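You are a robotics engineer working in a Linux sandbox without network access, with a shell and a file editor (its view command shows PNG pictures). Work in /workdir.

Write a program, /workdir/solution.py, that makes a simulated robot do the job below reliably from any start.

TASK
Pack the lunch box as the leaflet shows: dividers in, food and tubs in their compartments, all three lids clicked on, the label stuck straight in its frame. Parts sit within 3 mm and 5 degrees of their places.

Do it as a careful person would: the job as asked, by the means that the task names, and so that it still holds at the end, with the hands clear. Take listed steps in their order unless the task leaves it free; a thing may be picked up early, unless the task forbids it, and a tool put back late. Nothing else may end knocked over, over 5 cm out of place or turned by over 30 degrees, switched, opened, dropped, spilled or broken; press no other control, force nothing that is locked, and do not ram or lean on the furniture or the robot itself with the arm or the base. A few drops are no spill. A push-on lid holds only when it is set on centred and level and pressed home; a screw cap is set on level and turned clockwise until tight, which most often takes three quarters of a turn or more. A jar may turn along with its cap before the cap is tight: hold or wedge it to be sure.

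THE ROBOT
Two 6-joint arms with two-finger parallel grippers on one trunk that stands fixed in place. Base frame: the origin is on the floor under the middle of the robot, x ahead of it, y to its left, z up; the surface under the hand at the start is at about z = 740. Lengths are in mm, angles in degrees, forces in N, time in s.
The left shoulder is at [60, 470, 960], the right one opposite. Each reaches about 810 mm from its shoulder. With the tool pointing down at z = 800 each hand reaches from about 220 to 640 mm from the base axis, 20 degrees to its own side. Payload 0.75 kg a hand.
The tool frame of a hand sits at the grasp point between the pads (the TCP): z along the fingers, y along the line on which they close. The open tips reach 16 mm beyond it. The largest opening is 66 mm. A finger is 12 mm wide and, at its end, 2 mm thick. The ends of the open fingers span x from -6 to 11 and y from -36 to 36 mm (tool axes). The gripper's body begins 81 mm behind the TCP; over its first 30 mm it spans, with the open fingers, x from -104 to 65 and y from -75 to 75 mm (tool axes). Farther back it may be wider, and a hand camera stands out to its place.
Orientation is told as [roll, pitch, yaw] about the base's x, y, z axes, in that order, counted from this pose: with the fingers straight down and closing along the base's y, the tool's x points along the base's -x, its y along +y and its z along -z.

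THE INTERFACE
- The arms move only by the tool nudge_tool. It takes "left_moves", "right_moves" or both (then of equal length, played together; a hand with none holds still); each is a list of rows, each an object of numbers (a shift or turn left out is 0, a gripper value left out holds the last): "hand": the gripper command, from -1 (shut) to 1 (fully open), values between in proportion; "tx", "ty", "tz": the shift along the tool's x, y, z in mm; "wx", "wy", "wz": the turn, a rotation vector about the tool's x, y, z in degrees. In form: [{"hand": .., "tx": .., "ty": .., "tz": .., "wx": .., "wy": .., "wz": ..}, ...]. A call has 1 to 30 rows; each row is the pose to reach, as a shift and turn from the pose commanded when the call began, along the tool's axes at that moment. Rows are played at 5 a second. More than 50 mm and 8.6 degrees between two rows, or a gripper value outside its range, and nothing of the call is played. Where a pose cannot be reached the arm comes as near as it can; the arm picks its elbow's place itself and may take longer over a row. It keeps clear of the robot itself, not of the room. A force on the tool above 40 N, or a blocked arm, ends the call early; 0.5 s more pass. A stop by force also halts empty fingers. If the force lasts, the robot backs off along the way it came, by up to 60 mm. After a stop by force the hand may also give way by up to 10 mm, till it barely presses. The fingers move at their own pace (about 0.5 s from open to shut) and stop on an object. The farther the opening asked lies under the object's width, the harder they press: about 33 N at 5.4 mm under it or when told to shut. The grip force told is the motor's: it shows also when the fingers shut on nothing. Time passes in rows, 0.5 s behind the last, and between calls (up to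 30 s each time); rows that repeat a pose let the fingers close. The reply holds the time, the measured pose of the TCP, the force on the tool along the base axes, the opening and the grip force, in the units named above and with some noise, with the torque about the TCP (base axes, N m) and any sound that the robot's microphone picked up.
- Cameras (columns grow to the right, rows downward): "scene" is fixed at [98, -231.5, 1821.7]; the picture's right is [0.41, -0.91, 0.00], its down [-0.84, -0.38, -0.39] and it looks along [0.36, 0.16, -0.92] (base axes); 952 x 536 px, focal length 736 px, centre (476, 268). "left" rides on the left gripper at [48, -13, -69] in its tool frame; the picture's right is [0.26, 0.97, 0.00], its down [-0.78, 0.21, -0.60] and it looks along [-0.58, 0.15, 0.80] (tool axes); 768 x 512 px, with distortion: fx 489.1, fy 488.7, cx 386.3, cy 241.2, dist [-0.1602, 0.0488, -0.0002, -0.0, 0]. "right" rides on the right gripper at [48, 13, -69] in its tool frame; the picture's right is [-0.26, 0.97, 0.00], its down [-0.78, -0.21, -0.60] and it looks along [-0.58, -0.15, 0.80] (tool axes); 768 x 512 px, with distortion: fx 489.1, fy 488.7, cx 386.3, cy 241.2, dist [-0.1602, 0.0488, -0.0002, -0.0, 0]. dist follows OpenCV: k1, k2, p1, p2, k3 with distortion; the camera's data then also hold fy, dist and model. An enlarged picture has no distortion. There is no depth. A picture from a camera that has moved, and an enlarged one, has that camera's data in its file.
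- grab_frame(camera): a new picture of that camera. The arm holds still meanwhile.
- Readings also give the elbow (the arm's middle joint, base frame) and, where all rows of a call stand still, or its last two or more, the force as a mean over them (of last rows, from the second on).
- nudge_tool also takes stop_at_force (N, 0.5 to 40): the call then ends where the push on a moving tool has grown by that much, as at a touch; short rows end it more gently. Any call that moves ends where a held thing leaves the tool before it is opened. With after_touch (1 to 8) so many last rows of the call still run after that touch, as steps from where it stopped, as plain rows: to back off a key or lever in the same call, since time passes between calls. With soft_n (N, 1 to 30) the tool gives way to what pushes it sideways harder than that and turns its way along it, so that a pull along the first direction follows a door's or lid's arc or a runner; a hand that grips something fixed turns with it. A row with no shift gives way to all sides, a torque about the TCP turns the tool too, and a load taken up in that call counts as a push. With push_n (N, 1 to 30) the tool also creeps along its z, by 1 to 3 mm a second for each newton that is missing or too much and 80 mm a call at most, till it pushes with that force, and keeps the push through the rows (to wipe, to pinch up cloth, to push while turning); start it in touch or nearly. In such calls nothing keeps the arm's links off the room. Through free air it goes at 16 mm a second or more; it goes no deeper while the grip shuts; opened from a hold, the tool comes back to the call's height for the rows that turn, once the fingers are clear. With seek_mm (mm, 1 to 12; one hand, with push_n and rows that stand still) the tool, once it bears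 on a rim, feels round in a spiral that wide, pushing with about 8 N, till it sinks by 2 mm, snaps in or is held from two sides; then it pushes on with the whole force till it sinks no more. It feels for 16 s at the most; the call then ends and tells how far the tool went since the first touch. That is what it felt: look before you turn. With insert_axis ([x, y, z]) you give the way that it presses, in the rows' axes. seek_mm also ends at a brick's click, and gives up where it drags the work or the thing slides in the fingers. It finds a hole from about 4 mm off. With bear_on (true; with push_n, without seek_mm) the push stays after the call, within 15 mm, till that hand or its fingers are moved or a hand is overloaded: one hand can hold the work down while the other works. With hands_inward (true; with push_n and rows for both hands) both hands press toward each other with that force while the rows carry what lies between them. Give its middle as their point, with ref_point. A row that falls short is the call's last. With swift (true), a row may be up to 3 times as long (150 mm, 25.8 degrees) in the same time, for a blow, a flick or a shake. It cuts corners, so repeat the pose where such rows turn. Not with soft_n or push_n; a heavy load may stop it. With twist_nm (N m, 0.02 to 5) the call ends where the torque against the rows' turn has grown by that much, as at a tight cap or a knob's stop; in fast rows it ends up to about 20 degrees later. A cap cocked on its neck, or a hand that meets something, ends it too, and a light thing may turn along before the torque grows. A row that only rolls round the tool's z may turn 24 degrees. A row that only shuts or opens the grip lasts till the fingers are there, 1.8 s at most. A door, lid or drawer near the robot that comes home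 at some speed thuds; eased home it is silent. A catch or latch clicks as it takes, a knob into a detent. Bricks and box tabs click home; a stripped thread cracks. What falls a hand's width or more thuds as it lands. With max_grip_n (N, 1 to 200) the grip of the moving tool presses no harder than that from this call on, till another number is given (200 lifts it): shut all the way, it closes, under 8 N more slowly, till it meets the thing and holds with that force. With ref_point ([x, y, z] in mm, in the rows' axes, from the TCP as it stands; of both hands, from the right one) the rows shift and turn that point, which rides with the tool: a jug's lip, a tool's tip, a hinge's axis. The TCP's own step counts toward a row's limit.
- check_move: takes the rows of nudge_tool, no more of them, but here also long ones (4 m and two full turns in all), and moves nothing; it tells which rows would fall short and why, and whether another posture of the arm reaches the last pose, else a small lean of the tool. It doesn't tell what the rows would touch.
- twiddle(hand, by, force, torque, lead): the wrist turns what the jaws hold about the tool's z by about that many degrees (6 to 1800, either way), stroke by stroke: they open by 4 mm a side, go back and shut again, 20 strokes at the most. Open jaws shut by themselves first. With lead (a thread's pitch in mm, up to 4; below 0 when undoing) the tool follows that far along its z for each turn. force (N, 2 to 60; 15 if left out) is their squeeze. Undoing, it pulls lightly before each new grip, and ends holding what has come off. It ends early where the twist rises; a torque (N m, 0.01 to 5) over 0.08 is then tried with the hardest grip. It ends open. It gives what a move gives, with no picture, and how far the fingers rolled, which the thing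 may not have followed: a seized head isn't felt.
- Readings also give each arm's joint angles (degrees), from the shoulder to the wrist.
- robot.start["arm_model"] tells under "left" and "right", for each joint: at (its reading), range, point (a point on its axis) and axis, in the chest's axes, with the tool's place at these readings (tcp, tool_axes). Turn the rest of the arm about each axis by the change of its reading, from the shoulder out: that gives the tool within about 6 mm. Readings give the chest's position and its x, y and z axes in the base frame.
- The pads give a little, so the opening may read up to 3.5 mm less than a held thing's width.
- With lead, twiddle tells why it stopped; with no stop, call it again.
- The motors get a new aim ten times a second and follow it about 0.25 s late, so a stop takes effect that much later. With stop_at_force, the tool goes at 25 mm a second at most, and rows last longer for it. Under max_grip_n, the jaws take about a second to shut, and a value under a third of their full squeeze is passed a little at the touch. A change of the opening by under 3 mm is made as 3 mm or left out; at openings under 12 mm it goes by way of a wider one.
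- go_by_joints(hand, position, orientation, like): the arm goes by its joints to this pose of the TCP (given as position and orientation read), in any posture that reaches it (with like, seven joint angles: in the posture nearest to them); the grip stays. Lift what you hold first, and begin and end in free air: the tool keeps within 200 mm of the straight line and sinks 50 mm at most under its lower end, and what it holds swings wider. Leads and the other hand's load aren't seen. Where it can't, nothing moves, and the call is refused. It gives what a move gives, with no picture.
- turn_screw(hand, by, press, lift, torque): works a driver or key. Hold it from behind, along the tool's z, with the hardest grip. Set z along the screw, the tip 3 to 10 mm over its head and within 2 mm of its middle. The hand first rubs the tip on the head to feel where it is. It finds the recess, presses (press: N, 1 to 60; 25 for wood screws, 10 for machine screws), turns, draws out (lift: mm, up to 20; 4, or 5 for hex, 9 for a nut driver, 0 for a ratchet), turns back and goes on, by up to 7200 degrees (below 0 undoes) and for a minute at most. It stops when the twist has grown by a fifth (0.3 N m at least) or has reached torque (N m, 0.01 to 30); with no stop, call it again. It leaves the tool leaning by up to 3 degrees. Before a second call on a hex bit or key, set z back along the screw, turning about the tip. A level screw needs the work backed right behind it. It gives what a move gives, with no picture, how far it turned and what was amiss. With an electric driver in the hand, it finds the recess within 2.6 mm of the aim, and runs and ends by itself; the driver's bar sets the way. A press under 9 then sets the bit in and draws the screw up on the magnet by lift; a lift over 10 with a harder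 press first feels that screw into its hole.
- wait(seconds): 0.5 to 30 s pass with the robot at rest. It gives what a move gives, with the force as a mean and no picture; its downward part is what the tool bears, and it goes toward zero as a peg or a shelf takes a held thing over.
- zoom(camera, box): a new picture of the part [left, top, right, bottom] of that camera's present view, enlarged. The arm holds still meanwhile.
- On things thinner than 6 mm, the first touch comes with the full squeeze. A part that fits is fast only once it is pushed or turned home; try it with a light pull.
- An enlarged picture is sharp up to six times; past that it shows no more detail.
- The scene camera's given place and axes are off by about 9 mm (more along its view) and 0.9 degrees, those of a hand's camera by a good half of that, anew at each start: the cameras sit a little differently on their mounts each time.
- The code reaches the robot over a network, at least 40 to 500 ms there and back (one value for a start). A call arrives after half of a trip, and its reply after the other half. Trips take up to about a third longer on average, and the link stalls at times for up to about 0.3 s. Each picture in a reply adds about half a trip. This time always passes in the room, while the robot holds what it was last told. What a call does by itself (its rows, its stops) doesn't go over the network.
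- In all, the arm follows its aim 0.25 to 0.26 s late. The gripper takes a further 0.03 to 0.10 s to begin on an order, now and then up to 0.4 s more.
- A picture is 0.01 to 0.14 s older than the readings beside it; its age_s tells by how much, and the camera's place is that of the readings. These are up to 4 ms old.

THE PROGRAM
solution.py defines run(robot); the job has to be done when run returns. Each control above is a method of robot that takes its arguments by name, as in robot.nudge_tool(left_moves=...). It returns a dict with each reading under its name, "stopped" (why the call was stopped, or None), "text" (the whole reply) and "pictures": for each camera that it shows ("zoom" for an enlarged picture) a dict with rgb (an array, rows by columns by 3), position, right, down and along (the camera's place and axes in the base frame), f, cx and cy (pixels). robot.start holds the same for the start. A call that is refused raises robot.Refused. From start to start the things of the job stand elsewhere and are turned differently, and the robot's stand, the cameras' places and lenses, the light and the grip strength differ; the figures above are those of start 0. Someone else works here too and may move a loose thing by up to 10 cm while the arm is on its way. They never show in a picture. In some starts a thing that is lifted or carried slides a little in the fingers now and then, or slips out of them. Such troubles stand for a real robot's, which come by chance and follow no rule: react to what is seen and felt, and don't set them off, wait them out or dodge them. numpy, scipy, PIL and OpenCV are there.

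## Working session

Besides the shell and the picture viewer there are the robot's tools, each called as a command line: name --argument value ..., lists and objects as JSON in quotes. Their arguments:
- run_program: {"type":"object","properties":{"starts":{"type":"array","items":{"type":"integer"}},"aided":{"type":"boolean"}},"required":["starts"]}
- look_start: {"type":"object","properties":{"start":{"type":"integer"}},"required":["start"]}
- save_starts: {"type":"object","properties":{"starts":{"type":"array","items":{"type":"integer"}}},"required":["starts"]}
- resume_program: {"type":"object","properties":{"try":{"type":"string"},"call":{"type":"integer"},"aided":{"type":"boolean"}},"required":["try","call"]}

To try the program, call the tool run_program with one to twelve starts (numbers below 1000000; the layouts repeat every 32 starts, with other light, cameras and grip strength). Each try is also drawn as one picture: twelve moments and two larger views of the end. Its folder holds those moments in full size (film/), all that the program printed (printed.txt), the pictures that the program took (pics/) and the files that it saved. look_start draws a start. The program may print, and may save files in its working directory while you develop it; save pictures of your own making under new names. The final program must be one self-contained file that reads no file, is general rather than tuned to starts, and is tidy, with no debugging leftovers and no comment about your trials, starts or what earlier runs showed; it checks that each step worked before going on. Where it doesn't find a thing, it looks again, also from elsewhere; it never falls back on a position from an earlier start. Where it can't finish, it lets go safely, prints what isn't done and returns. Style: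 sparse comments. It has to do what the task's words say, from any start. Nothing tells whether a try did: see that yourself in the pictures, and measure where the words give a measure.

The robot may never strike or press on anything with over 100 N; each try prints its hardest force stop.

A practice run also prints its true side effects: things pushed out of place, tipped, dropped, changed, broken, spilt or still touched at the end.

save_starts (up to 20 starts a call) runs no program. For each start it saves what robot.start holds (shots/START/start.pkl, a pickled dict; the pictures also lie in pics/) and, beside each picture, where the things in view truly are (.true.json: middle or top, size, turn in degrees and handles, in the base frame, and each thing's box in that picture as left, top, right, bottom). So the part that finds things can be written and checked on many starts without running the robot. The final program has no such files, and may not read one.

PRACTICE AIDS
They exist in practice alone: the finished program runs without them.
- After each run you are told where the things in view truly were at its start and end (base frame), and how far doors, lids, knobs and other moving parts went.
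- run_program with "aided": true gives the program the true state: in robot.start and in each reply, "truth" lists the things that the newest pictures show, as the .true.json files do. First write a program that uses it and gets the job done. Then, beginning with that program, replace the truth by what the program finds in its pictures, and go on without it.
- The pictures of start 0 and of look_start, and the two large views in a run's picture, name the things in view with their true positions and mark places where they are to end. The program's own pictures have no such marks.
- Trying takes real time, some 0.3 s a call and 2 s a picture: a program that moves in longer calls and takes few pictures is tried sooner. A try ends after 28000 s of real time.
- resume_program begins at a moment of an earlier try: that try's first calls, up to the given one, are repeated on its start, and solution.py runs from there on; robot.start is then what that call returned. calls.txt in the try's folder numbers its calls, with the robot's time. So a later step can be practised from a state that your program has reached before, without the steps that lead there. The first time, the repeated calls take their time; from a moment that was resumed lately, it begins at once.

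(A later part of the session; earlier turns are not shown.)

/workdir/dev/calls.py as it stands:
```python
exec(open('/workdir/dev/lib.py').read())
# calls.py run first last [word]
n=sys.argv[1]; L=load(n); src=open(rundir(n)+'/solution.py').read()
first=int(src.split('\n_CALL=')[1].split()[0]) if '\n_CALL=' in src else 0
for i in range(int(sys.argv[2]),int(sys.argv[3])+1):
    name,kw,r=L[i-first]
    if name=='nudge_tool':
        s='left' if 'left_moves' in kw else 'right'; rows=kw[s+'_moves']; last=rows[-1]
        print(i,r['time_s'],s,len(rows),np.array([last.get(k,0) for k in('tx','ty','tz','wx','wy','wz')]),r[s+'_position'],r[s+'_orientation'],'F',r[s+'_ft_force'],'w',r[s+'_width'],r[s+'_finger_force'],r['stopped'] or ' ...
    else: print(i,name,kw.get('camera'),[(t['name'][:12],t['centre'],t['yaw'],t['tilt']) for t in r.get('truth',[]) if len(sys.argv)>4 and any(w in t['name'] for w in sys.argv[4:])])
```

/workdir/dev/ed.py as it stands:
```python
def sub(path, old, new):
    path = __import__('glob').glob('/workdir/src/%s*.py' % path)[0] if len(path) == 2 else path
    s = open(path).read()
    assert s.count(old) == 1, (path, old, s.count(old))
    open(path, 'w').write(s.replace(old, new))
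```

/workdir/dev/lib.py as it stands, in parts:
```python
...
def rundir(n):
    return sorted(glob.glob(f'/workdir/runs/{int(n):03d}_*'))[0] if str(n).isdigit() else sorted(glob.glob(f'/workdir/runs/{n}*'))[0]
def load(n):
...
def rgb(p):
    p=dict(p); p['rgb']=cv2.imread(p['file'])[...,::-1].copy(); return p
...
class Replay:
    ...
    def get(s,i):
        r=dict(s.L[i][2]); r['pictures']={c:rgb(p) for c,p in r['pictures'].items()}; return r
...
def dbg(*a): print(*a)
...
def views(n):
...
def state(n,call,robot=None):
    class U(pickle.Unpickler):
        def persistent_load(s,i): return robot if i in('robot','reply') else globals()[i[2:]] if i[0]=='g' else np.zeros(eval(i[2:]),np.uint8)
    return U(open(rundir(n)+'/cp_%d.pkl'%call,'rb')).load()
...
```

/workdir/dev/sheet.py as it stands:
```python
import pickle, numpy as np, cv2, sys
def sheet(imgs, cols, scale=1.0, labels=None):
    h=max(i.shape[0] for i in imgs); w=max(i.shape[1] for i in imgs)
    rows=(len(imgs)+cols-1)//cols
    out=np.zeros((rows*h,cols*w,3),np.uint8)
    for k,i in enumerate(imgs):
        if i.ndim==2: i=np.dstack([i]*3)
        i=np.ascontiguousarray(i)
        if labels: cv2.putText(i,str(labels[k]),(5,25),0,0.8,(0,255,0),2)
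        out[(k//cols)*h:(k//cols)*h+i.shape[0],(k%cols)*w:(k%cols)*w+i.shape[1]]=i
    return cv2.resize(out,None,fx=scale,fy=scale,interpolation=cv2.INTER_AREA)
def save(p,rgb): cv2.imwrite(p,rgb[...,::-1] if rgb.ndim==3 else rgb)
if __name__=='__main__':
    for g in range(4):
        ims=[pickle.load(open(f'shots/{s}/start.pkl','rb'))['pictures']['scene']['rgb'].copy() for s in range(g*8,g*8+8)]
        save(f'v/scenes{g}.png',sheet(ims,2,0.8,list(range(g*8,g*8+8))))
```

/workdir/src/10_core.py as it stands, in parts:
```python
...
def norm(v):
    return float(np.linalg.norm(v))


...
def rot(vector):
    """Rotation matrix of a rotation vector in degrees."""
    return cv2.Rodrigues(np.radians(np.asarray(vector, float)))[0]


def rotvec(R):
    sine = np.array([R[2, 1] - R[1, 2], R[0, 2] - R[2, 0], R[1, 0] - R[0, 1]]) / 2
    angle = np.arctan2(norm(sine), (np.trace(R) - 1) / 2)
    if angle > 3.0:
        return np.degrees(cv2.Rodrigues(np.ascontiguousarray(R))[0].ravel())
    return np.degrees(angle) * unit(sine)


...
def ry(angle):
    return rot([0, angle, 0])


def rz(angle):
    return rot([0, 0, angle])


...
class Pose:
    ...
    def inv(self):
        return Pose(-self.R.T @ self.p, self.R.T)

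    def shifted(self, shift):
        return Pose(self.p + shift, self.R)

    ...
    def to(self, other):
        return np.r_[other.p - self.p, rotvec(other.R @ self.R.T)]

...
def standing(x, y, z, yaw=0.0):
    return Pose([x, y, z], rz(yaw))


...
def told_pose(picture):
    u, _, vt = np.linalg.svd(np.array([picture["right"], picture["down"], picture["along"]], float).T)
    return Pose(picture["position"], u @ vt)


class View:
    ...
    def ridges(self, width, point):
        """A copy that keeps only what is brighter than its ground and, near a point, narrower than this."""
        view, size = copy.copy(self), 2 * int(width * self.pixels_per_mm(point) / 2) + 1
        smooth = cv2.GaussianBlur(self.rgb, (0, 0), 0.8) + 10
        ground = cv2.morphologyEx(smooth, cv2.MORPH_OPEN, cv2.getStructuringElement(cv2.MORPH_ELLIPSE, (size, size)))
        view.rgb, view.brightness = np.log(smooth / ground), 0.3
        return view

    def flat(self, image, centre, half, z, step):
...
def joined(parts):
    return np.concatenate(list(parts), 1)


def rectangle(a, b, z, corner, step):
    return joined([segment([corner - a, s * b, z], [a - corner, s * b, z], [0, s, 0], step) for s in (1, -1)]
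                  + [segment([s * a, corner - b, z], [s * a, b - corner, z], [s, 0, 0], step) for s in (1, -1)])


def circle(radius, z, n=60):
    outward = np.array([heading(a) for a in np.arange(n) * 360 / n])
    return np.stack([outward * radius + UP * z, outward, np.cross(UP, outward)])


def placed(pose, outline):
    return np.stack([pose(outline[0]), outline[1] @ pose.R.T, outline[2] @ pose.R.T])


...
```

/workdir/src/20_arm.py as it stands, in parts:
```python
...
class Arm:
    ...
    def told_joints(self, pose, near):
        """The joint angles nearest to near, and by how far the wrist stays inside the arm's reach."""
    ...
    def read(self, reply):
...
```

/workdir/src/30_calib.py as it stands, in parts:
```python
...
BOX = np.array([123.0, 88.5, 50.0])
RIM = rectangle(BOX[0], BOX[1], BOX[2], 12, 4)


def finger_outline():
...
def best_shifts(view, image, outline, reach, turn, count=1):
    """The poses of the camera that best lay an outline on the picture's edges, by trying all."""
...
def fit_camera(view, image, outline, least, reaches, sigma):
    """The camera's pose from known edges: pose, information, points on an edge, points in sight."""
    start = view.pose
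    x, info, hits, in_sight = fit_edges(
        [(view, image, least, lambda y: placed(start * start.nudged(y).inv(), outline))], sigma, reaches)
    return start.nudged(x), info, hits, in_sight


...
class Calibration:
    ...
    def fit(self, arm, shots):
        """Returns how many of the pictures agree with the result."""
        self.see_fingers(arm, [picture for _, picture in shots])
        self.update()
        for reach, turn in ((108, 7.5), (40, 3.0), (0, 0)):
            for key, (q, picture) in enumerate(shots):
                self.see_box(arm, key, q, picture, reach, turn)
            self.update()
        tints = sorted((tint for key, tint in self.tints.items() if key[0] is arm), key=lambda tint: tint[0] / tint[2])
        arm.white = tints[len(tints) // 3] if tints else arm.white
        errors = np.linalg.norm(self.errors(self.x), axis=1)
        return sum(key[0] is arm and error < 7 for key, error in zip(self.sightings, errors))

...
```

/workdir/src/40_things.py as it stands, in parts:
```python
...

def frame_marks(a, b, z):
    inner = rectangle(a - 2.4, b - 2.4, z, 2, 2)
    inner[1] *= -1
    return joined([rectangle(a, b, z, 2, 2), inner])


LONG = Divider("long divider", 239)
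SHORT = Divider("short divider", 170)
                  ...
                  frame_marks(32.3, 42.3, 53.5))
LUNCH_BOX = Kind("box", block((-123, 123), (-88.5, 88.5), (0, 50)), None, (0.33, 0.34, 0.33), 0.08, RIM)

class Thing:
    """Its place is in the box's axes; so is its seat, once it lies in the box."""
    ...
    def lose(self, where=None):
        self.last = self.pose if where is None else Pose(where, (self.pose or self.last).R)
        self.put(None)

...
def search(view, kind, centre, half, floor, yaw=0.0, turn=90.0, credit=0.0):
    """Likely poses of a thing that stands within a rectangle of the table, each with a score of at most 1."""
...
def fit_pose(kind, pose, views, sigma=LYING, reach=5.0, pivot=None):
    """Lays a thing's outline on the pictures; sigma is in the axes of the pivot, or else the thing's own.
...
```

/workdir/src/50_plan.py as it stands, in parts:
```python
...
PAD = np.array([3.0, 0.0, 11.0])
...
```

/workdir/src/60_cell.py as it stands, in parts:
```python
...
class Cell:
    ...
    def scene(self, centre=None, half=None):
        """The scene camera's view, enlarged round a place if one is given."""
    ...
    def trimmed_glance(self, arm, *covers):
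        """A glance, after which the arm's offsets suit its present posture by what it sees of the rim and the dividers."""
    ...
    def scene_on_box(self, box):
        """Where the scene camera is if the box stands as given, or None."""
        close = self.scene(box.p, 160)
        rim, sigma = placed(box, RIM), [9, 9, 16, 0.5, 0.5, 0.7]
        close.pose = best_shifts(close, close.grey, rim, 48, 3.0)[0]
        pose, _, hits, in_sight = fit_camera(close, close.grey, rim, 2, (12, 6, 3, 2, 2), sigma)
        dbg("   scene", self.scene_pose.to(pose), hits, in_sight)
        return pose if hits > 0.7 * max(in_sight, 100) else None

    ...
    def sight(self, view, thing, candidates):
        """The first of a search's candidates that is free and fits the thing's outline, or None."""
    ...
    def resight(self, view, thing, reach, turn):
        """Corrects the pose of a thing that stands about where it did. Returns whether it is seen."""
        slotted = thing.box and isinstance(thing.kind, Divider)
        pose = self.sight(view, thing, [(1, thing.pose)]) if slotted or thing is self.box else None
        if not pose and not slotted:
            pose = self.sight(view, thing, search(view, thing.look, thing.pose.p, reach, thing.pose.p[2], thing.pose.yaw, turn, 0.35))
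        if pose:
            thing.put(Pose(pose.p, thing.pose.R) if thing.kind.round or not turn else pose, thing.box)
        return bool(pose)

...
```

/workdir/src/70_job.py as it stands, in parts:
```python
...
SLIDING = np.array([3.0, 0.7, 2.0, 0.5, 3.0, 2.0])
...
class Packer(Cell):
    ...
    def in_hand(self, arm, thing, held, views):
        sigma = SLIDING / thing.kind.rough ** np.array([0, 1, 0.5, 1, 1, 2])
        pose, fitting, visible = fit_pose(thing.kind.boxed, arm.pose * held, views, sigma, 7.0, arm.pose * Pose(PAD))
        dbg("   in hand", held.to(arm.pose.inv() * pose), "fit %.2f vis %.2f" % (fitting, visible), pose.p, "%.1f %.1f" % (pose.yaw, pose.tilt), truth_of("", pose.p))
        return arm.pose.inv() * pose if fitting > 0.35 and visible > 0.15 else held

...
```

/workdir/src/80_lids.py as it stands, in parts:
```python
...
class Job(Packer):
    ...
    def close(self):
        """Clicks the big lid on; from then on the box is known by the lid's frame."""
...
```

```bash
cd /workdir; cp -r src src_038; python3 - <<'E'
exec(open('dev/ed.py').read())
sub('30','''RIM = rectangle(BOX[0], BOX[1], BOX[2], 12, 4)
''','''RIM = rectangle(BOX[0], BOX[1], BOX[2], 12, 4)
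RIM_LINE = frame_marks(BOX[0] - 0.3, BOX[1] - 0.3, BOX[2], 12, 4)
''')
sub('40','''def frame_marks(a, b, z):
    inner = rectangle(a - 2.4, b - 2.4, z, 2, 2)
    inner[1] *= -1
    return joined([rectangle(a, b, z, 2, 2), inner])


''','')
sub('10','''def circle(radius''','''def frame_marks(a, b, z, corner=2, step=2):
    """Both edges of a bright line round a rectangle."""
    inner = rectangle(a - 2.4, b - 2.4, z, corner, step)
    inner[1] *= -1
    return joined([rectangle(a, b, z, corner, step), inner])


def circle(radius''')
sub('10','''        view.rgb, view.brightness = np.log(smooth / ground), 0.3
''','''        view.rgb, view.brightness = np.log(smooth / ground), 0.3
        view.grey = view.rgb.mean(2)
''')
sub('60','''        close = self.scene(box.p, 160)
        rim, sigma = placed(box, RIM), [9, 9, 16, 0.5, 0.5, 0.7]
        close.pose = best_shifts(close, close.grey, rim, 48, 3.0)[0]
        pose, _, hits, in_sight = fit_camera(close, close.grey, rim, 2, (12, 6, 3, 2, 2), sigma)
        dbg("   scene", self.scene_pose.to(pose), hits, in_sight)
        return pose if hits > 0.7 * max(in_sight, 100) else None''','''        close = self.scene(box.p, 160).ridges(5, box.p)
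        rim, sigma = placed(box, RIM_LINE), [9, 9, 16, 0.5, 0.5, 0.7]
        close.pose = best_shifts(close, close.grey, rim, 48, 3.0)[0]
        pose, _, hits, in_sight = fit_camera(close, close.grey, rim, 0.01, (12, 6, 3, 2, 2), sigma)
        dbg("   scene", self.scene_pose.to(pose), hits, in_sight)
        return pose if hits > 0.8 * max(in_sight, 200) else None''')
sub('40','''(0.33, 0.34, 0.33), 0.08, RIM)''','''(0.33, 0.34, 0.33), 0.12, RIM_LINE)''')
sub('60','''        slotted = thing.box and isinstance(thing.kind, Divider)
        pose = self.sight(view, thing, [(1, thing.pose)]) if slotted or thing is self.box else None
        if not pose and not slotted:
''','''        view = view.ridges(5, thing.pose.p) if thing is self.box else view
        pose = self.sight(view, thing, [(1, thing.pose)]) if thing is self.box else None
        if not pose:
''')
E
grep -n -B3 -A12 "scene \[" runs/038_start31/dev.txt | cut -c1-250 | sed -n 1,9p
cat > dev/t_box.py <<'E'
exec(open('/workdir/dev/lib.py').read())
import re
_d=dbg; dbg=lambda *a:None
for n in sys.argv[1:]:
    V=views(n); cps=sorted(int(f.split('_')[-1][:-4]) for f in glob.glob(rundir(n)+'/cp_*.pkl')); c=state(n,cps[0])
    v=V[max(k for k in V if k<cps[0] and V[k].name=='zoomscene' and 0 or k in [int(m) for m in re.findall(r'\[(\d+)\]    scene',open(rundir(n)+'/dev.txt').read())])]
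    v.pose=c.scene_pose; c.scene=lambda *a:v
    newpose=c.scene_on_box(c.box.pose); print(n,c.scene_pose.to(newpose))
    out=[]
    for m in re.finditer(r'\[(\d+)\] +sight box \[(.*?)\] (\S+) score \S+ fit (\S+) vis (\S+)',open(rundir(n)+'/dev.txt').read()):
        k=int(m[1]); v=V[k]; v.pose=newpose; old=standing(*map(float,m[2].split()),float(m[3]))
        b=[t for t in v.truth if 'cream' in t['name']][0]
        if float(m[4])<0.8 or k>660: continue
        r=v.ridges(5,old.p); pose,fit,vis=fit_pose(LUNCH_BOX,old.shifted([1.5,-1,0]),[r],reach=2.5)
        _,f2,_=fit_pose(LUNCH_BOX,old.shifted([14,-12,0]),[r],reach=2.5)
        out.append(np.r_[old.to(pose)[[0,1,5]],fit,vis,f2,float(m[4])])
    out=np.array(out); print(len(out),'mean',out.mean(0),'\n  sd',out.std(0),'\n  min',out.min(0),'\n  max',out.max(0))
E
python3 dev/t_box.py 038_start46 038_start0 038_start2 038_start31
```

```text
1:[4]    scene [-18.79   9.31 -11.52  -0.38  -1.16   0.15] 189 190
2-[58] calibration [ -1.86  -0.07   0.49   2.73  -0.42  -4.23   1.2    3.24   0.81   0.08   0.17   0.09  -0.13  -0.23   0.06   0.23   0.45  -1.92   3.04   1.34   1.99  -2.06  -2.16  -0.01   0.05  -0.05  33.83 -12.65  -1.04] [4.4  7.96 8.45 4.56 5.48 
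3:[59]    scene [-18.85   9.35 -11.52  -0.38  -1.16   0.15] 189 190
4:[61]    scene [-18.9    9.29 -11.55  -0.38  -1.16   0.15] 189 190
5-[115] calibration [ -1.83  -0.1    0.54   2.73  -0.47  -4.17   1.08   3.22   0.76   0.04   0.17   0.11  -0.12  -0.2    0.08   0.21   0.44  -1.91   3.06   1.5    1.97  -2.08  -2.17  -0.01   0.07  -0.03  33.61 -12.87  -1.1 ] [3.91 9.24 8.64 4.27 5.25
6:[116]    scene [-18.77   9.34 -11.5   -0.38  -1.16   0.15] 189 190
7:[118]    scene [-18.88   9.38 -11.53  -0.39  -1.16   0.15] 189 190
8-[172] calibration [ -1.78  -0.16   0.55   2.64  -0.46  -4.08   0.81   3.08   0.71  -0.03   0.13   0.2   -0.18  -0.18   0.03   0.26   0.44  -1.92   3.1    1.29   2.    -1.9   -2.18   0.01   0.06  -0.01  33.41 -12.75  -1.07] [3.6  2.74 8.82 8.4  5.09
9:[173]    scene [-18.89   9.34 -11.53  -0.38  -1.16   0.15] 189 190
038_start46 [-28.44  31.58   3.73  -1.77  -1.38  -0.06]
6 mean [0.06 0.32 0.03 0.99 0.59 0.02 0.92] 
  sd [0.11 0.24 0.09 0.01 0.19 0.01 0.05] 
  min [-0.1  -0.   -0.14  0.96  0.45  0.    0.86] 
  max [0.17 0.69 0.15 1.   1.   0.04 0.99]
038_start0 [ 3.99 -2.85  0.77  0.13  0.2   0.04]
33 mean [0.1  0.02 0.02 0.98 0.82 0.04 1.  ] 
  sd [0.08 0.04 0.03 0.03 0.21 0.03 0.01] 
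  min [-0.06 -0.15 -0.04  0.92  0.41  0.    0.95] 
  max [0.38 0.09 0.14 1.   1.   0.11 1.  ]
038_start2 [-0.31 -3.23  0.84  0.16 -0.    0.04]
39 mean [-0.11 -0.01  0.01  0.98  0.86  0.03  0.99] 
  sd [0.06 0.02 0.04 0.02 0.16 0.02 0.02] 
  min [-0.3  -0.05 -0.09  0.9   0.54  0.    0.91] 
  max [0.03 0.04 0.14 1.   1.   0.06 1.  ]
038_start31 [-2.25  3.7  -0.13 -0.21 -0.14 -0.04]
34 mean [ 0.03 -0.04 -0.    0.99  0.85  0.03  1.  ] 
  sd [0.14 0.05 0.05 0.02 0.16 0.02 0.01] 
  min [-0.2  -0.17 -0.15  0.94  0.44  0.    0.98] 
  max [0.33 0.01 0.11 1.   1.   0.1  1.  ]
```

```bash
cd /workdir; grep -h "calibration" runs/03[78]*/dev.txt | sed -e 's/.*\] \[\([^]]*\)\] None.*/\1/' | sort -u; cat > dev/t_hand.py <<'E'
exec(open('/workdir/dev/lib.py').read())
import re
_d=dbg; dbg=lambda *a:None
def cases(n):
    V=views(n); L=load(n); cps=sorted(int(f.split('_')[-1][:-4]) for f in glob.glob(rundir(n)+'/cp_*.pkl')); txt=open(rundir(n)+'/dev.txt').read()
    c=state(n,cps[0]); v=V[[int(m) for m in re.findall(r'\[(\d+)\]    scene',txt)][-1]]; v.pose=c.scene_pose; c.scene=lambda *a:v; newpose=c.scene_on_box(c.box.pose)
    kind=None
    for line in txt.split('\n'):
        m=re.match(r'\[(\d+)\] (\w.*?) (left|right) (boxed|relay)',line)
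        if m: kind={'long divider':LONG,'short divider':SHORT}.get(m[2]); side=m[3]
        m=re.match(r'\[(\d+)\]    in hand .* \[(.*?)\] (\S+) \S+ \[\(',line)
        if m and kind and int(m[1])<135:
            k=int(m[1]); c=state(n,max(x for x in cps if x<k)); arm=getattr(c,side); arm.read(L[k][2]); s,h=V[k-1],V[k]; s.pose=newpose
            c.resight(s,c.box,12,4); c.glance=lambda arm:h; h.pose=arm.pose*arm.mount
            b=[t for t in s.truth if 'cream' in t['name']][0]; t=max([t for t in s.truth if t['name']==kind.name],key=lambda t:t['centre'][2])
            est=standing(*map(float,m[2].split()),float(m[3]))
            true=Pose(np.array(t['centre'])+(c.box.pose.p-b['centre'])*[1,1,0],rz(est.yaw)@ry(t['tilt']))*Pose([0,0,-20])
            for th in c.things:
                if th.kind is kind and not th.box: th.lose(); break
            c.trimmed_glance(arm,true(kind.hull))
            yield k,c,arm,kind,[s,h],true,est
if __name__=='__main__':
  for n in sys.argv[1:]:
    for k,c,arm,kind,vs,true,est in cases(n):
        out=[]
        for x in ([0,0,0,0,0,0],[3,0,0,0,0,0],[0,0,4,0,0,0],[-3,0,-4,0,0,0],[0,0,0,0,4,0],[0,0,0,0,-12,0]):
            piv=Pose(arm.pose(PAD),rz(true.yaw)); prior=piv*Pose(x[:3],rot(x[3:]))*piv.inv()*true
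            held=c.in_hand(arm,Thing(kind),arm.pose.inv()*prior,vs); e=true.inv()*arm.pose*held
            out.append('%4.1f %4.1f %4.1f %4.1f'%(*e.p,rotvec(e.R)[1]))
        print(n[4:],k,kind.name[0],'old %4.1f %4.1f %4.1f |'%tuple((true.inv()*est).p),' | '.join(out))
E
python3 dev/t_hand.py 038_start{46,0,2,31,37,8}
```

```text
 0.78  0.88  1.41  1.06  1.89  0.74  2.75  1.37  1.31  1.97  3.31 53.82  1.46  1.2   1.26  3.62
1.12 1.92 1.36 2.05 0.86 2.63 3.19 2.25 1.92 1.65 1.95 1.67 1.08 0.89 0.63 1.67
1.13 1.49 3.15 1.94 1.58 0.74 1.89 0.75 1.38 1.68 0.52 1.04 0.87 1.35 2.18 1.5 
1.19 1.93 1.54 2.46 1.04 2.   3.96 2.13 2.34 1.6  2.   2.4  1.84 0.66 0.83 1.55
1.32 1.62 3.19 2.42 1.38 0.65 2.2  1.   0.89 1.22 0.86 1.36 1.17 1.28 2.55 1.48
1.43 2.18 2.31 2.51 2.16 1.66 2.88 0.37 0.46 1.92 0.59 1.66 0.71 0.29 1.03 2.61
3.49 2.26 1.93 1.36 2.28 0.62 2.88 0.94 1.65 3.76 1.71 2.96 2.26 1.26 1.33 2.27
3.6  2.74 8.82 8.4  5.09 4.96 6.03 2.74 1.6  4.03 2.35 2.07 3.3  0.64 1.57 0.96
3.66 2.38 1.99 1.31 2.09 0.99 2.4  1.34 1.76 2.87 1.9  2.96 2.15 0.97 1.39 2.11
3.87 3.61 8.79 8.47 4.24 5.44 5.35 2.76 1.46 4.87 2.51 2.56 3.68 0.5  1.62 1.26
3.91 9.24 8.64 4.27 5.25 5.9  2.47 1.06 3.95 2.86 2.54 3.36 0.52 1.37 1.71
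4.4  7.96 8.45 4.56 5.48 5.3  2.51 1.06 4.71 2.78 2.08 3.32 0.71 1.62 1.25Traceback (most recent call last):
  File "/workdir/dev/t_hand.py", line 24, in <module>
    for k,c,arm,kind,vs,true,est in cases(n):
                                    ~~~~~^^^
  File "/workdir/dev/t_hand.py", line 13, in cases
    k=int(m[1]); c=state(n,max(x for x in cps if x<k)); arm=getattr(c,side); arm.read(L[k][2]); s,h=V[k-1],V[k]; s.pose=newpose
                                                                             ~~~~~~~~^^^^^^^^^
  File "<string>", line 369, in read
KeyError: 'right_orientation'
```

```bash
cd /workdir; python3 - <<'E'
exec(open('dev/ed.py').read())
sub('30','error < 7 for','error < 12 for')
sub('dev/t_hand.py','arm.read(L[k][2]);','arm.read(L[k-2][2]); arm.q=arm.told_joints(told_pose(L[k][2]["pictures"][side])*arm.told_mount.inv(),arm.q)[0];')
E
python3 dev/t_hand.py 038_start{46,0,2,31,37,8}
```

```text
start46 81 l old  5.6 -2.4 -9.2 |  1.8 -1.0 -4.2 -0.6 |  1.9 -1.0 -4.2 -0.7 |  2.2 -0.9 -4.1 -1.2 |  1.3 -1.1 -4.3  0.0 |  1.5 -1.0 -4.1 -0.2 |  2.8 -1.0 -4.5 -1.8
start46 93 l old 10.0 -2.7 -9.5 |  3.6 -1.1 -4.2 -1.2 |  4.1 -1.0 -4.2 -1.5 |  3.8 -1.0 -4.0 -1.5 |  2.7 -1.2 -4.3 -0.5 |  3.1 -1.1 -4.2 -0.8 |  4.3 -1.0 -4.2 -2.6
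start46 104 l old  8.2 -2.5 -6.0 |  2.0 -0.8 -1.1 -0.6 |  2.4 -0.8 -1.2 -0.9 |  2.5 -0.8 -0.9 -1.1 |  1.5 -0.9 -1.3 -0.2 |  1.6 -0.9 -1.1 -0.3 |  3.1 -0.7 -1.1 -1.6
start46 114 l old  6.7 -2.2 -5.0 |  0.0  0.0 -0.0  0.0 |  2.9  0.0  0.6  0.0 | -0.8  0.0  3.9  0.0 | -2.1  0.0 -4.5  0.0 | -1.8  0.0  2.8  4.0 |  6.6  0.0 -7.7 -12.0
start46 123 l old  5.7 -1.6 -2.6 |  0.0  0.0 -0.0  0.0 |  2.9  0.0  0.7  0.0 | -0.9  0.0  3.9  0.0 | -2.0 -0.0 -4.6  0.0 | -1.8  0.0  2.8  4.0 |  6.6  0.0 -7.7 -12.0
start0 75 l old  0.1  0.5 -1.5 |  0.6  0.0 -0.2 -1.6 |  0.6 -0.0  0.2 -1.4 |  0.8 -0.3  1.0 -1.4 |  0.2  0.5 -1.9 -1.8 |  0.6  0.0  0.1 -1.3 |  0.4  0.0 -1.0 -2.4
start0 96 s old  0.7 -0.2  0.4 |  1.5 -0.2 -0.4 -1.3 |  1.6 -0.2 -0.4 -1.3 |  1.7 -0.1 -0.3 -1.5 |  1.4 -0.3 -0.5 -1.1 |  1.4 -0.2 -0.5 -1.1 |  1.8 -0.2 -0.3 -1.6
start0 116 s old -0.8 -0.3  0.8 |  0.6 -0.4 -0.2 -1.9 |  0.7 -0.4 -0.2 -1.9 |  0.8 -0.3 -0.1 -2.2 |  0.2 -0.5 -0.3 -1.5 |  0.4 -0.4 -0.2 -1.7 |  1.1 -0.3 -0.1 -2.5
start2 76 l old -0.2 -0.0  1.4 | -0.1 -0.5  1.0 -1.2 | -0.1 -0.5  1.0 -1.2 | -0.1 -0.6  1.5 -1.1 | -0.0 -0.4  0.3 -1.3 | -0.1 -0.5  1.1 -1.1 |  0.0 -0.7  0.7 -1.4
start2 97 s old  1.5  0.2  1.1 |  0.0  0.0  0.0  0.0 |  3.0 -0.0  0.1  0.0 | -0.1  0.0  4.0  0.0 | -2.9  0.0 -4.1  0.0 | -1.8  0.0  1.8  4.0 |  6.0 -0.0 -4.7 -12.0
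start2 116 s old  0.3  0.3  3.0 |  0.0 -0.0  0.0  0.0 |  3.0 -0.0  0.1  0.0 | -0.1 -0.0  4.0  0.0 | -2.9 -0.0 -4.1  0.0 | -1.8 -0.0  1.8  4.0 |  6.0 -0.0 -4.7 -12.0
start37 78 l old -0.0 -0.2  2.6 | -0.2 -0.1  1.2 -0.6 | -0.0 -0.2  1.3  0.0 |  0.2 -0.6  3.3 -0.4 | -0.9  0.5 -1.3 -1.6 | -0.1 -0.1  1.2  0.7 | -1.6 -0.3  0.9 -5.5
start37 96 s old  1.1 -0.0  2.6 |  1.3  0.1  1.9 -0.4 |  1.4  0.1  1.9 -0.4 |  1.1  0.0  2.1  0.0 |  1.4  0.1  1.7 -0.7 |  1.1  0.1  2.0 -0.1 |  1.9  0.1  1.7 -1.3
start37 114 s old -2.1 -0.3  2.1 | -1.9  0.1  1.3  0.7 | -1.7  0.1  1.3  0.6 | -2.2 -0.0  1.6  1.2 | -1.6  0.2  1.0  0.3 | -2.2  0.0  1.4  1.1 | -0.1  0.2  1.1 -1.4
start8 73 l old  1.6  0.2 -1.2 |  1.3  0.1 -1.5 -1.0 |  1.9  0.1 -1.6 -1.6 |  2.3  0.2 -1.4 -2.2 | -2.7  0.1 -1.6  0.1 |  0.2  0.1 -1.1  0.2 |  2.9  0.0 -3.1 -6.7
start8 94 s old  3.0 -2.0 -2.2 | -0.0  0.0 -0.0  0.0 |  3.0  0.0  0.1  0.0 | -0.1  0.0  4.0  0.0 | -2.9  0.0 -4.1  0.0 | -1.8  0.0  1.8  4.0 |  6.1  0.0 -4.5 -12.0
start8 119 s old  4.3 -1.6 -7.7 |  0.0  0.0  0.0 -0.0 |  3.0  0.0  0.1 -0.0 | -0.1  0.0  4.0 -0.0 | -2.9  0.0 -4.1 -0.0 |  0.3  0.6  1.2 -0.3 |  6.7  0.0 -4.5 -12.0
```

```bash
cd /workdir; python3 - <<'E'
import re,glob,numpy as np
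for f in sorted(glob.glob('runs/03[3-8]*/dev.txt')):
    name='';out=[]
    for line in open(f):
        m=re.match(r'\[(\d+)\] (\w.*?) (left|right) (boxed|relay)',line)
        if m: name=m[2]
        m=re.match(r'\[(\d+)\]    in hand \[(.*?)\] fit (\S+) vis (\S+).*, (\d+)\)\]',line)
        if m:
            x=np.array(m[2].split(),float)
            if (np.linalg.norm(x[:3])>3.5 or int(m[5])>0) and 'divider' not in name: out.append('%s %s %s tilt %s'%(m[1],name[:8],x.round(0).astype(int),m[5]))
    print(f[5:-8],*out,sep='\n    ')
E
python3 dev/calls.py 038_start0 272 281 bite| cut -c1-290
```

```text
033_start2
033_start31
034_start2
035_start2
036_start31
037_start0
    176 croquett [ 0 -1  1  0  2  0] tilt 1
    215 rib [ 0  0 -1  0  2  0] tilt 2
    252 chicken  [ 1  1 -1  0  0  0] tilt 1
    287 chicken  [0 1 2 0 0 0] tilt 1
037_start2
    199 rib [ 2  1 -3  0 -6  0] tilt 0
    263 chicken  [0 0 0 0 0 0] tilt 1
    299 chicken  [ 0 -1  0  0  0  0] tilt 1
    335 chicken  [-1  0  1  0  0  0] tilt 2
    428 radish t [ 1  0 -3  0  0  0] tilt 1
037_start31
    144 croquett [-2  1  1  0 -1  0] tilt 1
    168 croquett [-2  1  1  0  0  0] tilt 1
    196 rib [ 2  0 -1  0 -7  0] tilt 1
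    280 chicken  [-1 -1  1  0  0  0] tilt 2
    302 chicken  [-2  1  1  0  0  0] tilt 1
    345 chicken  [ 2 -1  0  0  0  0] tilt 1
    366 chicken  [-2  0 -2  0  0  0] tilt 1
037_start8
    153 croquett [ 0  0 -1  0  1  0] tilt 1
    187 rib [ 2  0 -3  0 -7  0] tilt 1
    209 rib [ 1  0 -2  0 -6  0] tilt 1
    246 chicken  [-2  1  0  0  0  0] tilt 2
    276 chicken  [-1  1  1  0  0  0] tilt 1
    308 chicken  [ 0  0 -1  0  0  0] tilt 1
    329 rice rol [0 0 1 0 0 0] tilt 1
    346 rice rol [0 0 0 0 0 0] tilt 1
    376 rice rol [-1 -1  0  0  0  0] tilt 1
    446 radish t [ 0  0 -2  0  0  0] tilt 1
038_start0
    155 croquett [0 0 0 0 0 0] tilt 1
    239 chicken  [0 0 0 0 0 0] tilt 1
    290 chicken  [0 0 0 0 0 0] tilt 1
    333 chicken  [0 0 0 0 0 0] tilt 1
    371 rice rol [ 1 -1  0  0  0  0] tilt 1
    505 radish t [ 0  0 -5  0  0  0] tilt 1
    539 sauce tu [ 0  0 -1  0  0  0] tilt 1
    582 tub lid [-1 -1  2  0  0  0] tilt 1
    639 tub lid [-1 -1  3  0  0  0] tilt 1
    670 big lid [ 2 -2 -2  1 -1  0] tilt 0
038_start2
    239 chicken  [0 0 1 0 0 0] tilt 1
    280 chicken  [ 1  0 -1  0  0  0] tilt 1
    342 rice rol [ 1 -1 -1  0  0  0] tilt 1
    369 rice rol [ 0 -1  0  0  0  0] tilt 1
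    406 radish t [ 0  0 -2  0  0  0] tilt 1
    441 sauce tu [ 1  0 -1  0  0  0] tilt 1
038_start31
    251 croquett [ 0  0  0  0 -1  0] tilt 1
    269 rib [-1  0  1  0 -5  0] tilt 2
    328 chicken  [2 0 0 0 0 0] tilt 1
    508 radish t [-1  0 -1  0  0  0] tilt 3
    530 sauce tu [0 0 0 0 0 0] tilt 2
    562 tub lid [-2  1  4  0  0  0] tilt 1
038_start37
    168 rib [ 1  1 -1  0 -3  0] tilt 1
    224 chicken  [-1  0  1  0  0  0] tilt 5
    409 chicken  [0 0 0 0 0 0] tilt 1
    504 chicken  [0 0 1 0 0 0] tilt 2
    529 rice rol [ 1 -1  1  0  0  0] tilt 1
    556 rice rol [-3 -1  0  0  0  0] tilt 1
038_start46
038_start8
    160 croquett [-2  0  0  0  0  0] tilt 1
    197 rib [0 0 1 0 1 0] tilt 1
    232 chicken  [0 0 1 0 0 0] tilt 1
    274 chicken  [ 1  0 -1  0  0  0] tilt 1
    315 chicken  [ 0  0 -1  0  0  0] tilt 1
    337 rice rol [ 1  0 -1  0  0  0] tilt 2
    359 rice rol [-2  0  0  0  0  0] tilt 1
    393 radish t [ 1  0 -2  0  0  0] tilt 1
    428 sauce tu [ 0  0 -2  0  0  0] tilt 1
272 600.8 right 1 [ 0.74  2.73 -2.46 -0.06  0.09 -0.44] [289.5, 10.2, 794.1] [-24.4, -2.5, 118.1] F [2.2, 6.4, -4.6] w 43.0 0.1  
273 603.0 right 7 [ 3.86  2.54 40.18 -0.44  0.24 -0.46] [298.4, 17.1, 765.6] [-24.6, -2.3, 118.6] F [-2.8, -5.4, 3.4] w 43.0 0.1  
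274 604.8 right 1 [0. 0. 0. 0. 0. 0.] [299.3, 18.0, 765.6] [-24.7, -2.6, 118.8] F [-1.5, -3.8, 2.5] w 30.9 3.6  
275 607.4 right 19 [311.08 -67.49 -60.49   1.66  13.88  31.04] [299.7, 16.7, 827.5] [-24.4, -2.2, 118.8] F [-1.3, -1.5, -0.4] w 14.1 0.0 stopped in row 7 (right hand): the held thing left the tool; the commanded pose is now the measured one 
276 614.3 right 30 [ 460.09  117.73 -324.87   -9.28   28.63  120.23] [315.3, -509.1, 1050.8] [-0.5, -0.8, -3.9] F [4.9, 0.2, 1.7] w 0.0 0.1  
277 615.9 right 4 [ 36.58 -21.1   -9.96  -1.94   1.76  10.82] [277.4, -528.4, 1061.0] [1.8, 0.6, -14.9] F [4.6, -0.9, 2.1] w 0.0 0.1  
278 zoom scene [('chicken bite', [310.0, 0.0, 754.0], -129.0, 0), ('chicken bite', [345.0, 237.0, 758.0], -94.0, 0), ('chicken bite', [492.0, -212.0, 758.0], -158.0, 0)]
279 zoom scene [('chicken bite', [310.0, 0.0, 754.0], -129.0, 0), ('chicken bite', [345.0, 237.0, 758.0], -94.0, 0), ('chicken bite', [492.0, -212.0, 758.0], -158.0, 0)]
280 zoom scene [('chicken bite', [310.0, 0.0, 754.0], -129.0, 0), ('chicken bite', [345.0, 237.0, 758.0], -94.0, 0), ('chicken bite', [492.0, -212.0, 758.0], -158.0, 0)]
281 624.9 right 30 [ 116.13  499.7   247.06   10.77  -28.67 -131.18] [298.3, -19.3, 824.0] [-24.1, -1.5, 117.7] F [-1.4, -5.4, 0.7] w 43.1 0.1  
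```

```bash
cd /workdir; cat > dev/t_hand2.py <<'E'
exec(open('/workdir/dev/t_hand.py').read().split("if __name__")[0])
for n in sys.argv[1:]:
    txt=open(rundir(n)+'/dev.txt').read()
    for k,c,arm,kind,vs,true,est in cases(n):
        m=re.search(r'\[%d\]    in hand \[(.*?)\] fit (\S+) vis (\S+)'%k,txt); x=np.array(m[1].split(),float)
        p=est.p-arm.pose.R@x[:3]; prior=Pose(p,est.R)
        pose,fit,vis=fit_pose(kind,prior,vs,SLIDING,7.0,arm.pose*Pose(PAD))
        pose2,fit2,vis2=fit_pose(kind,prior,vs[1:],SLIDING*[1,1,1,1,1,0.2],7.0,arm.pose*Pose(PAD))
        f=lambda P:'%4.1f %4.1f %4.1f %4.1f %4.1f'%(*(true.inv()*P).p,*rotvec((true.inv()*P).R)[1:])
        g=true.inv()(arm.pose(PAD)); lean=re.findall(r'\[(\d+)\] \w+ divider .* lean (\d+)',txt); lean=[l for a,l in lean if int(a)<k][-1]
        print(n[4:].ljust(7),k,kind.name[0],'lean',lean,'pad %3.0f %2.0f'%(g[0]*np.sign(true.R[:,0]@-arm.pose.R[:,0]),g[2]),'prior',f(prior)[:14],'| both',f(pose),'%.2f %.2f'%(fit,vis),'| hand',f(pose2),'%.2f %.2f'%(fit2,vis2))
E
python3 dev/t_hand2.py 038_start{46,0,2,31,37,8}
```

```text
start46 81 l lean 16 pad  40 27 prior  3.1 -1.0 -3.8 | both  1.6 -1.1 -4.4 -0.2  0.1 0.99 0.31 | hand  2.7 -0.9 -3.0  0.5 -0.0 1.00 0.08
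start46 93 l lean 16 pad  41 28 prior 13.7 -2.4 -15. | both  4.5 -1.2 -4.7 -1.7 -0.1 1.00 0.29 | hand  8.4 -2.4 -10.2 -4.9  0.4 1.00 0.09
start46 104 l lean 16 pad  40 28 prior 15.2 -2.7 -13. | both  3.3 -1.0 -1.8 -1.2 -0.2 1.00 0.24 | hand  9.9 -2.5 -8.4 -4.2  0.4 1.00 0.09
start46 114 l lean 16 pad  40 27 prior 13.5 -2.2 -11. | both  3.2 -0.9 -2.7 -0.9 -0.4 1.00 0.13 | hand  8.2 -1.8 -5.7 -3.5  0.4 1.00 0.06
start46 123 l lean 16 pad  40 28 prior 12.6 -2.0 -10. | both  2.6 -0.6 -1.2 -0.7 -0.8 1.00 0.08 | hand  7.2 -1.6 -3.1 -3.3  0.1 1.00 0.02
start0  75 l lean 26 pad -39 32 prior  1.5 -0.3  0.1 | both  0.6 -0.1  0.2 -1.6 -0.2 0.95 0.31 | hand  1.8 -0.0 -0.3 -1.4 -0.0 0.92 0.10
start0  96 s lean 13 pad  24 30 prior  1.6 -0.3 -0.1 | both  1.6 -0.2 -0.4 -1.3  0.0 1.00 0.29 | hand  1.6 -0.1 -0.6 -1.0 -0.0 0.96 0.13
start0  116 s lean 26 pad  25 30 prior  1.5 -0.4 -4.9 | both  0.4 -0.5 -0.3 -1.6 -0.0 0.99 0.32 | hand  1.4 -1.0 -3.5 -1.4 -0.1 0.96 0.15
start2  76 l lean 10 pad -40 28 prior  1.1  0.0  0.4 | both -0.1 -0.6  1.1 -1.2 -0.0 0.98 0.22 | hand  1.1 -0.1  0.1 -0.7 -0.1 0.86 0.09
start2  97 s lean 0 pad -25 26 prior  1.2  0.2 -0.2 | both  1.0  0.2  0.9 -1.0  0.3 0.98 0.14 | hand  1.5  0.5 -0.2 -1.7  0.1 0.95 0.12
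start2  116 s lean 0 pad -25 26 prior  0.6  0.6  0.4 | both -0.1  0.4  2.6 -0.3  0.3 0.94 0.10 | hand  0.8  1.0  0.7 -1.5  0.1 0.95 0.12
start37 78 l lean 0 pad  -0 33 prior -1.1  0.2  5.2 | both  0.2 -0.6  3.6 -0.6 -0.2 1.00 0.15 | hand -1.2 -0.5  3.0  0.1 -0.0 1.00 0.06
start37 96 s lean 0 pad  23 26 prior  0.3  0.5  0.2 | both  1.4  0.1  1.8 -0.5  0.1 0.95 0.25 | hand  0.3  0.5  0.2 -1.0 -0.0 1.00 0.09
start37 114 s lean 0 pad  27 27 prior -2.7  0.0  0.5 | both -2.1  0.1  1.3  0.9  0.0 1.00 0.25 | hand -2.9  0.2  0.7  0.5 -0.0 0.94 0.09
start8  73 l lean 20 pad  39 27 prior  1.1  0.4  0.1 | both  1.9  0.2 -1.5 -1.7  0.0 0.99 0.30 | hand  1.0  0.4  0.4 -0.9 -0.0 1.00 0.07
start8  94 s lean 20 pad -25 27 prior  0.4 -0.1 -0.4 | both  2.3 -2.3 -2.8 -0.6  0.2 0.32 0.24 | hand -2.0 -0.5  1.0  5.6 -0.5 0.33 0.13
start8  119 s lean 0 pad -25 30 prior  2.4  0.6 -3.8 | both  3.9 -1.6 -8.4 -3.0  0.0 0.21 0.27 | hand -1.2 -0.1 -0.9  6.9 -1.1 0.77 0.12
```

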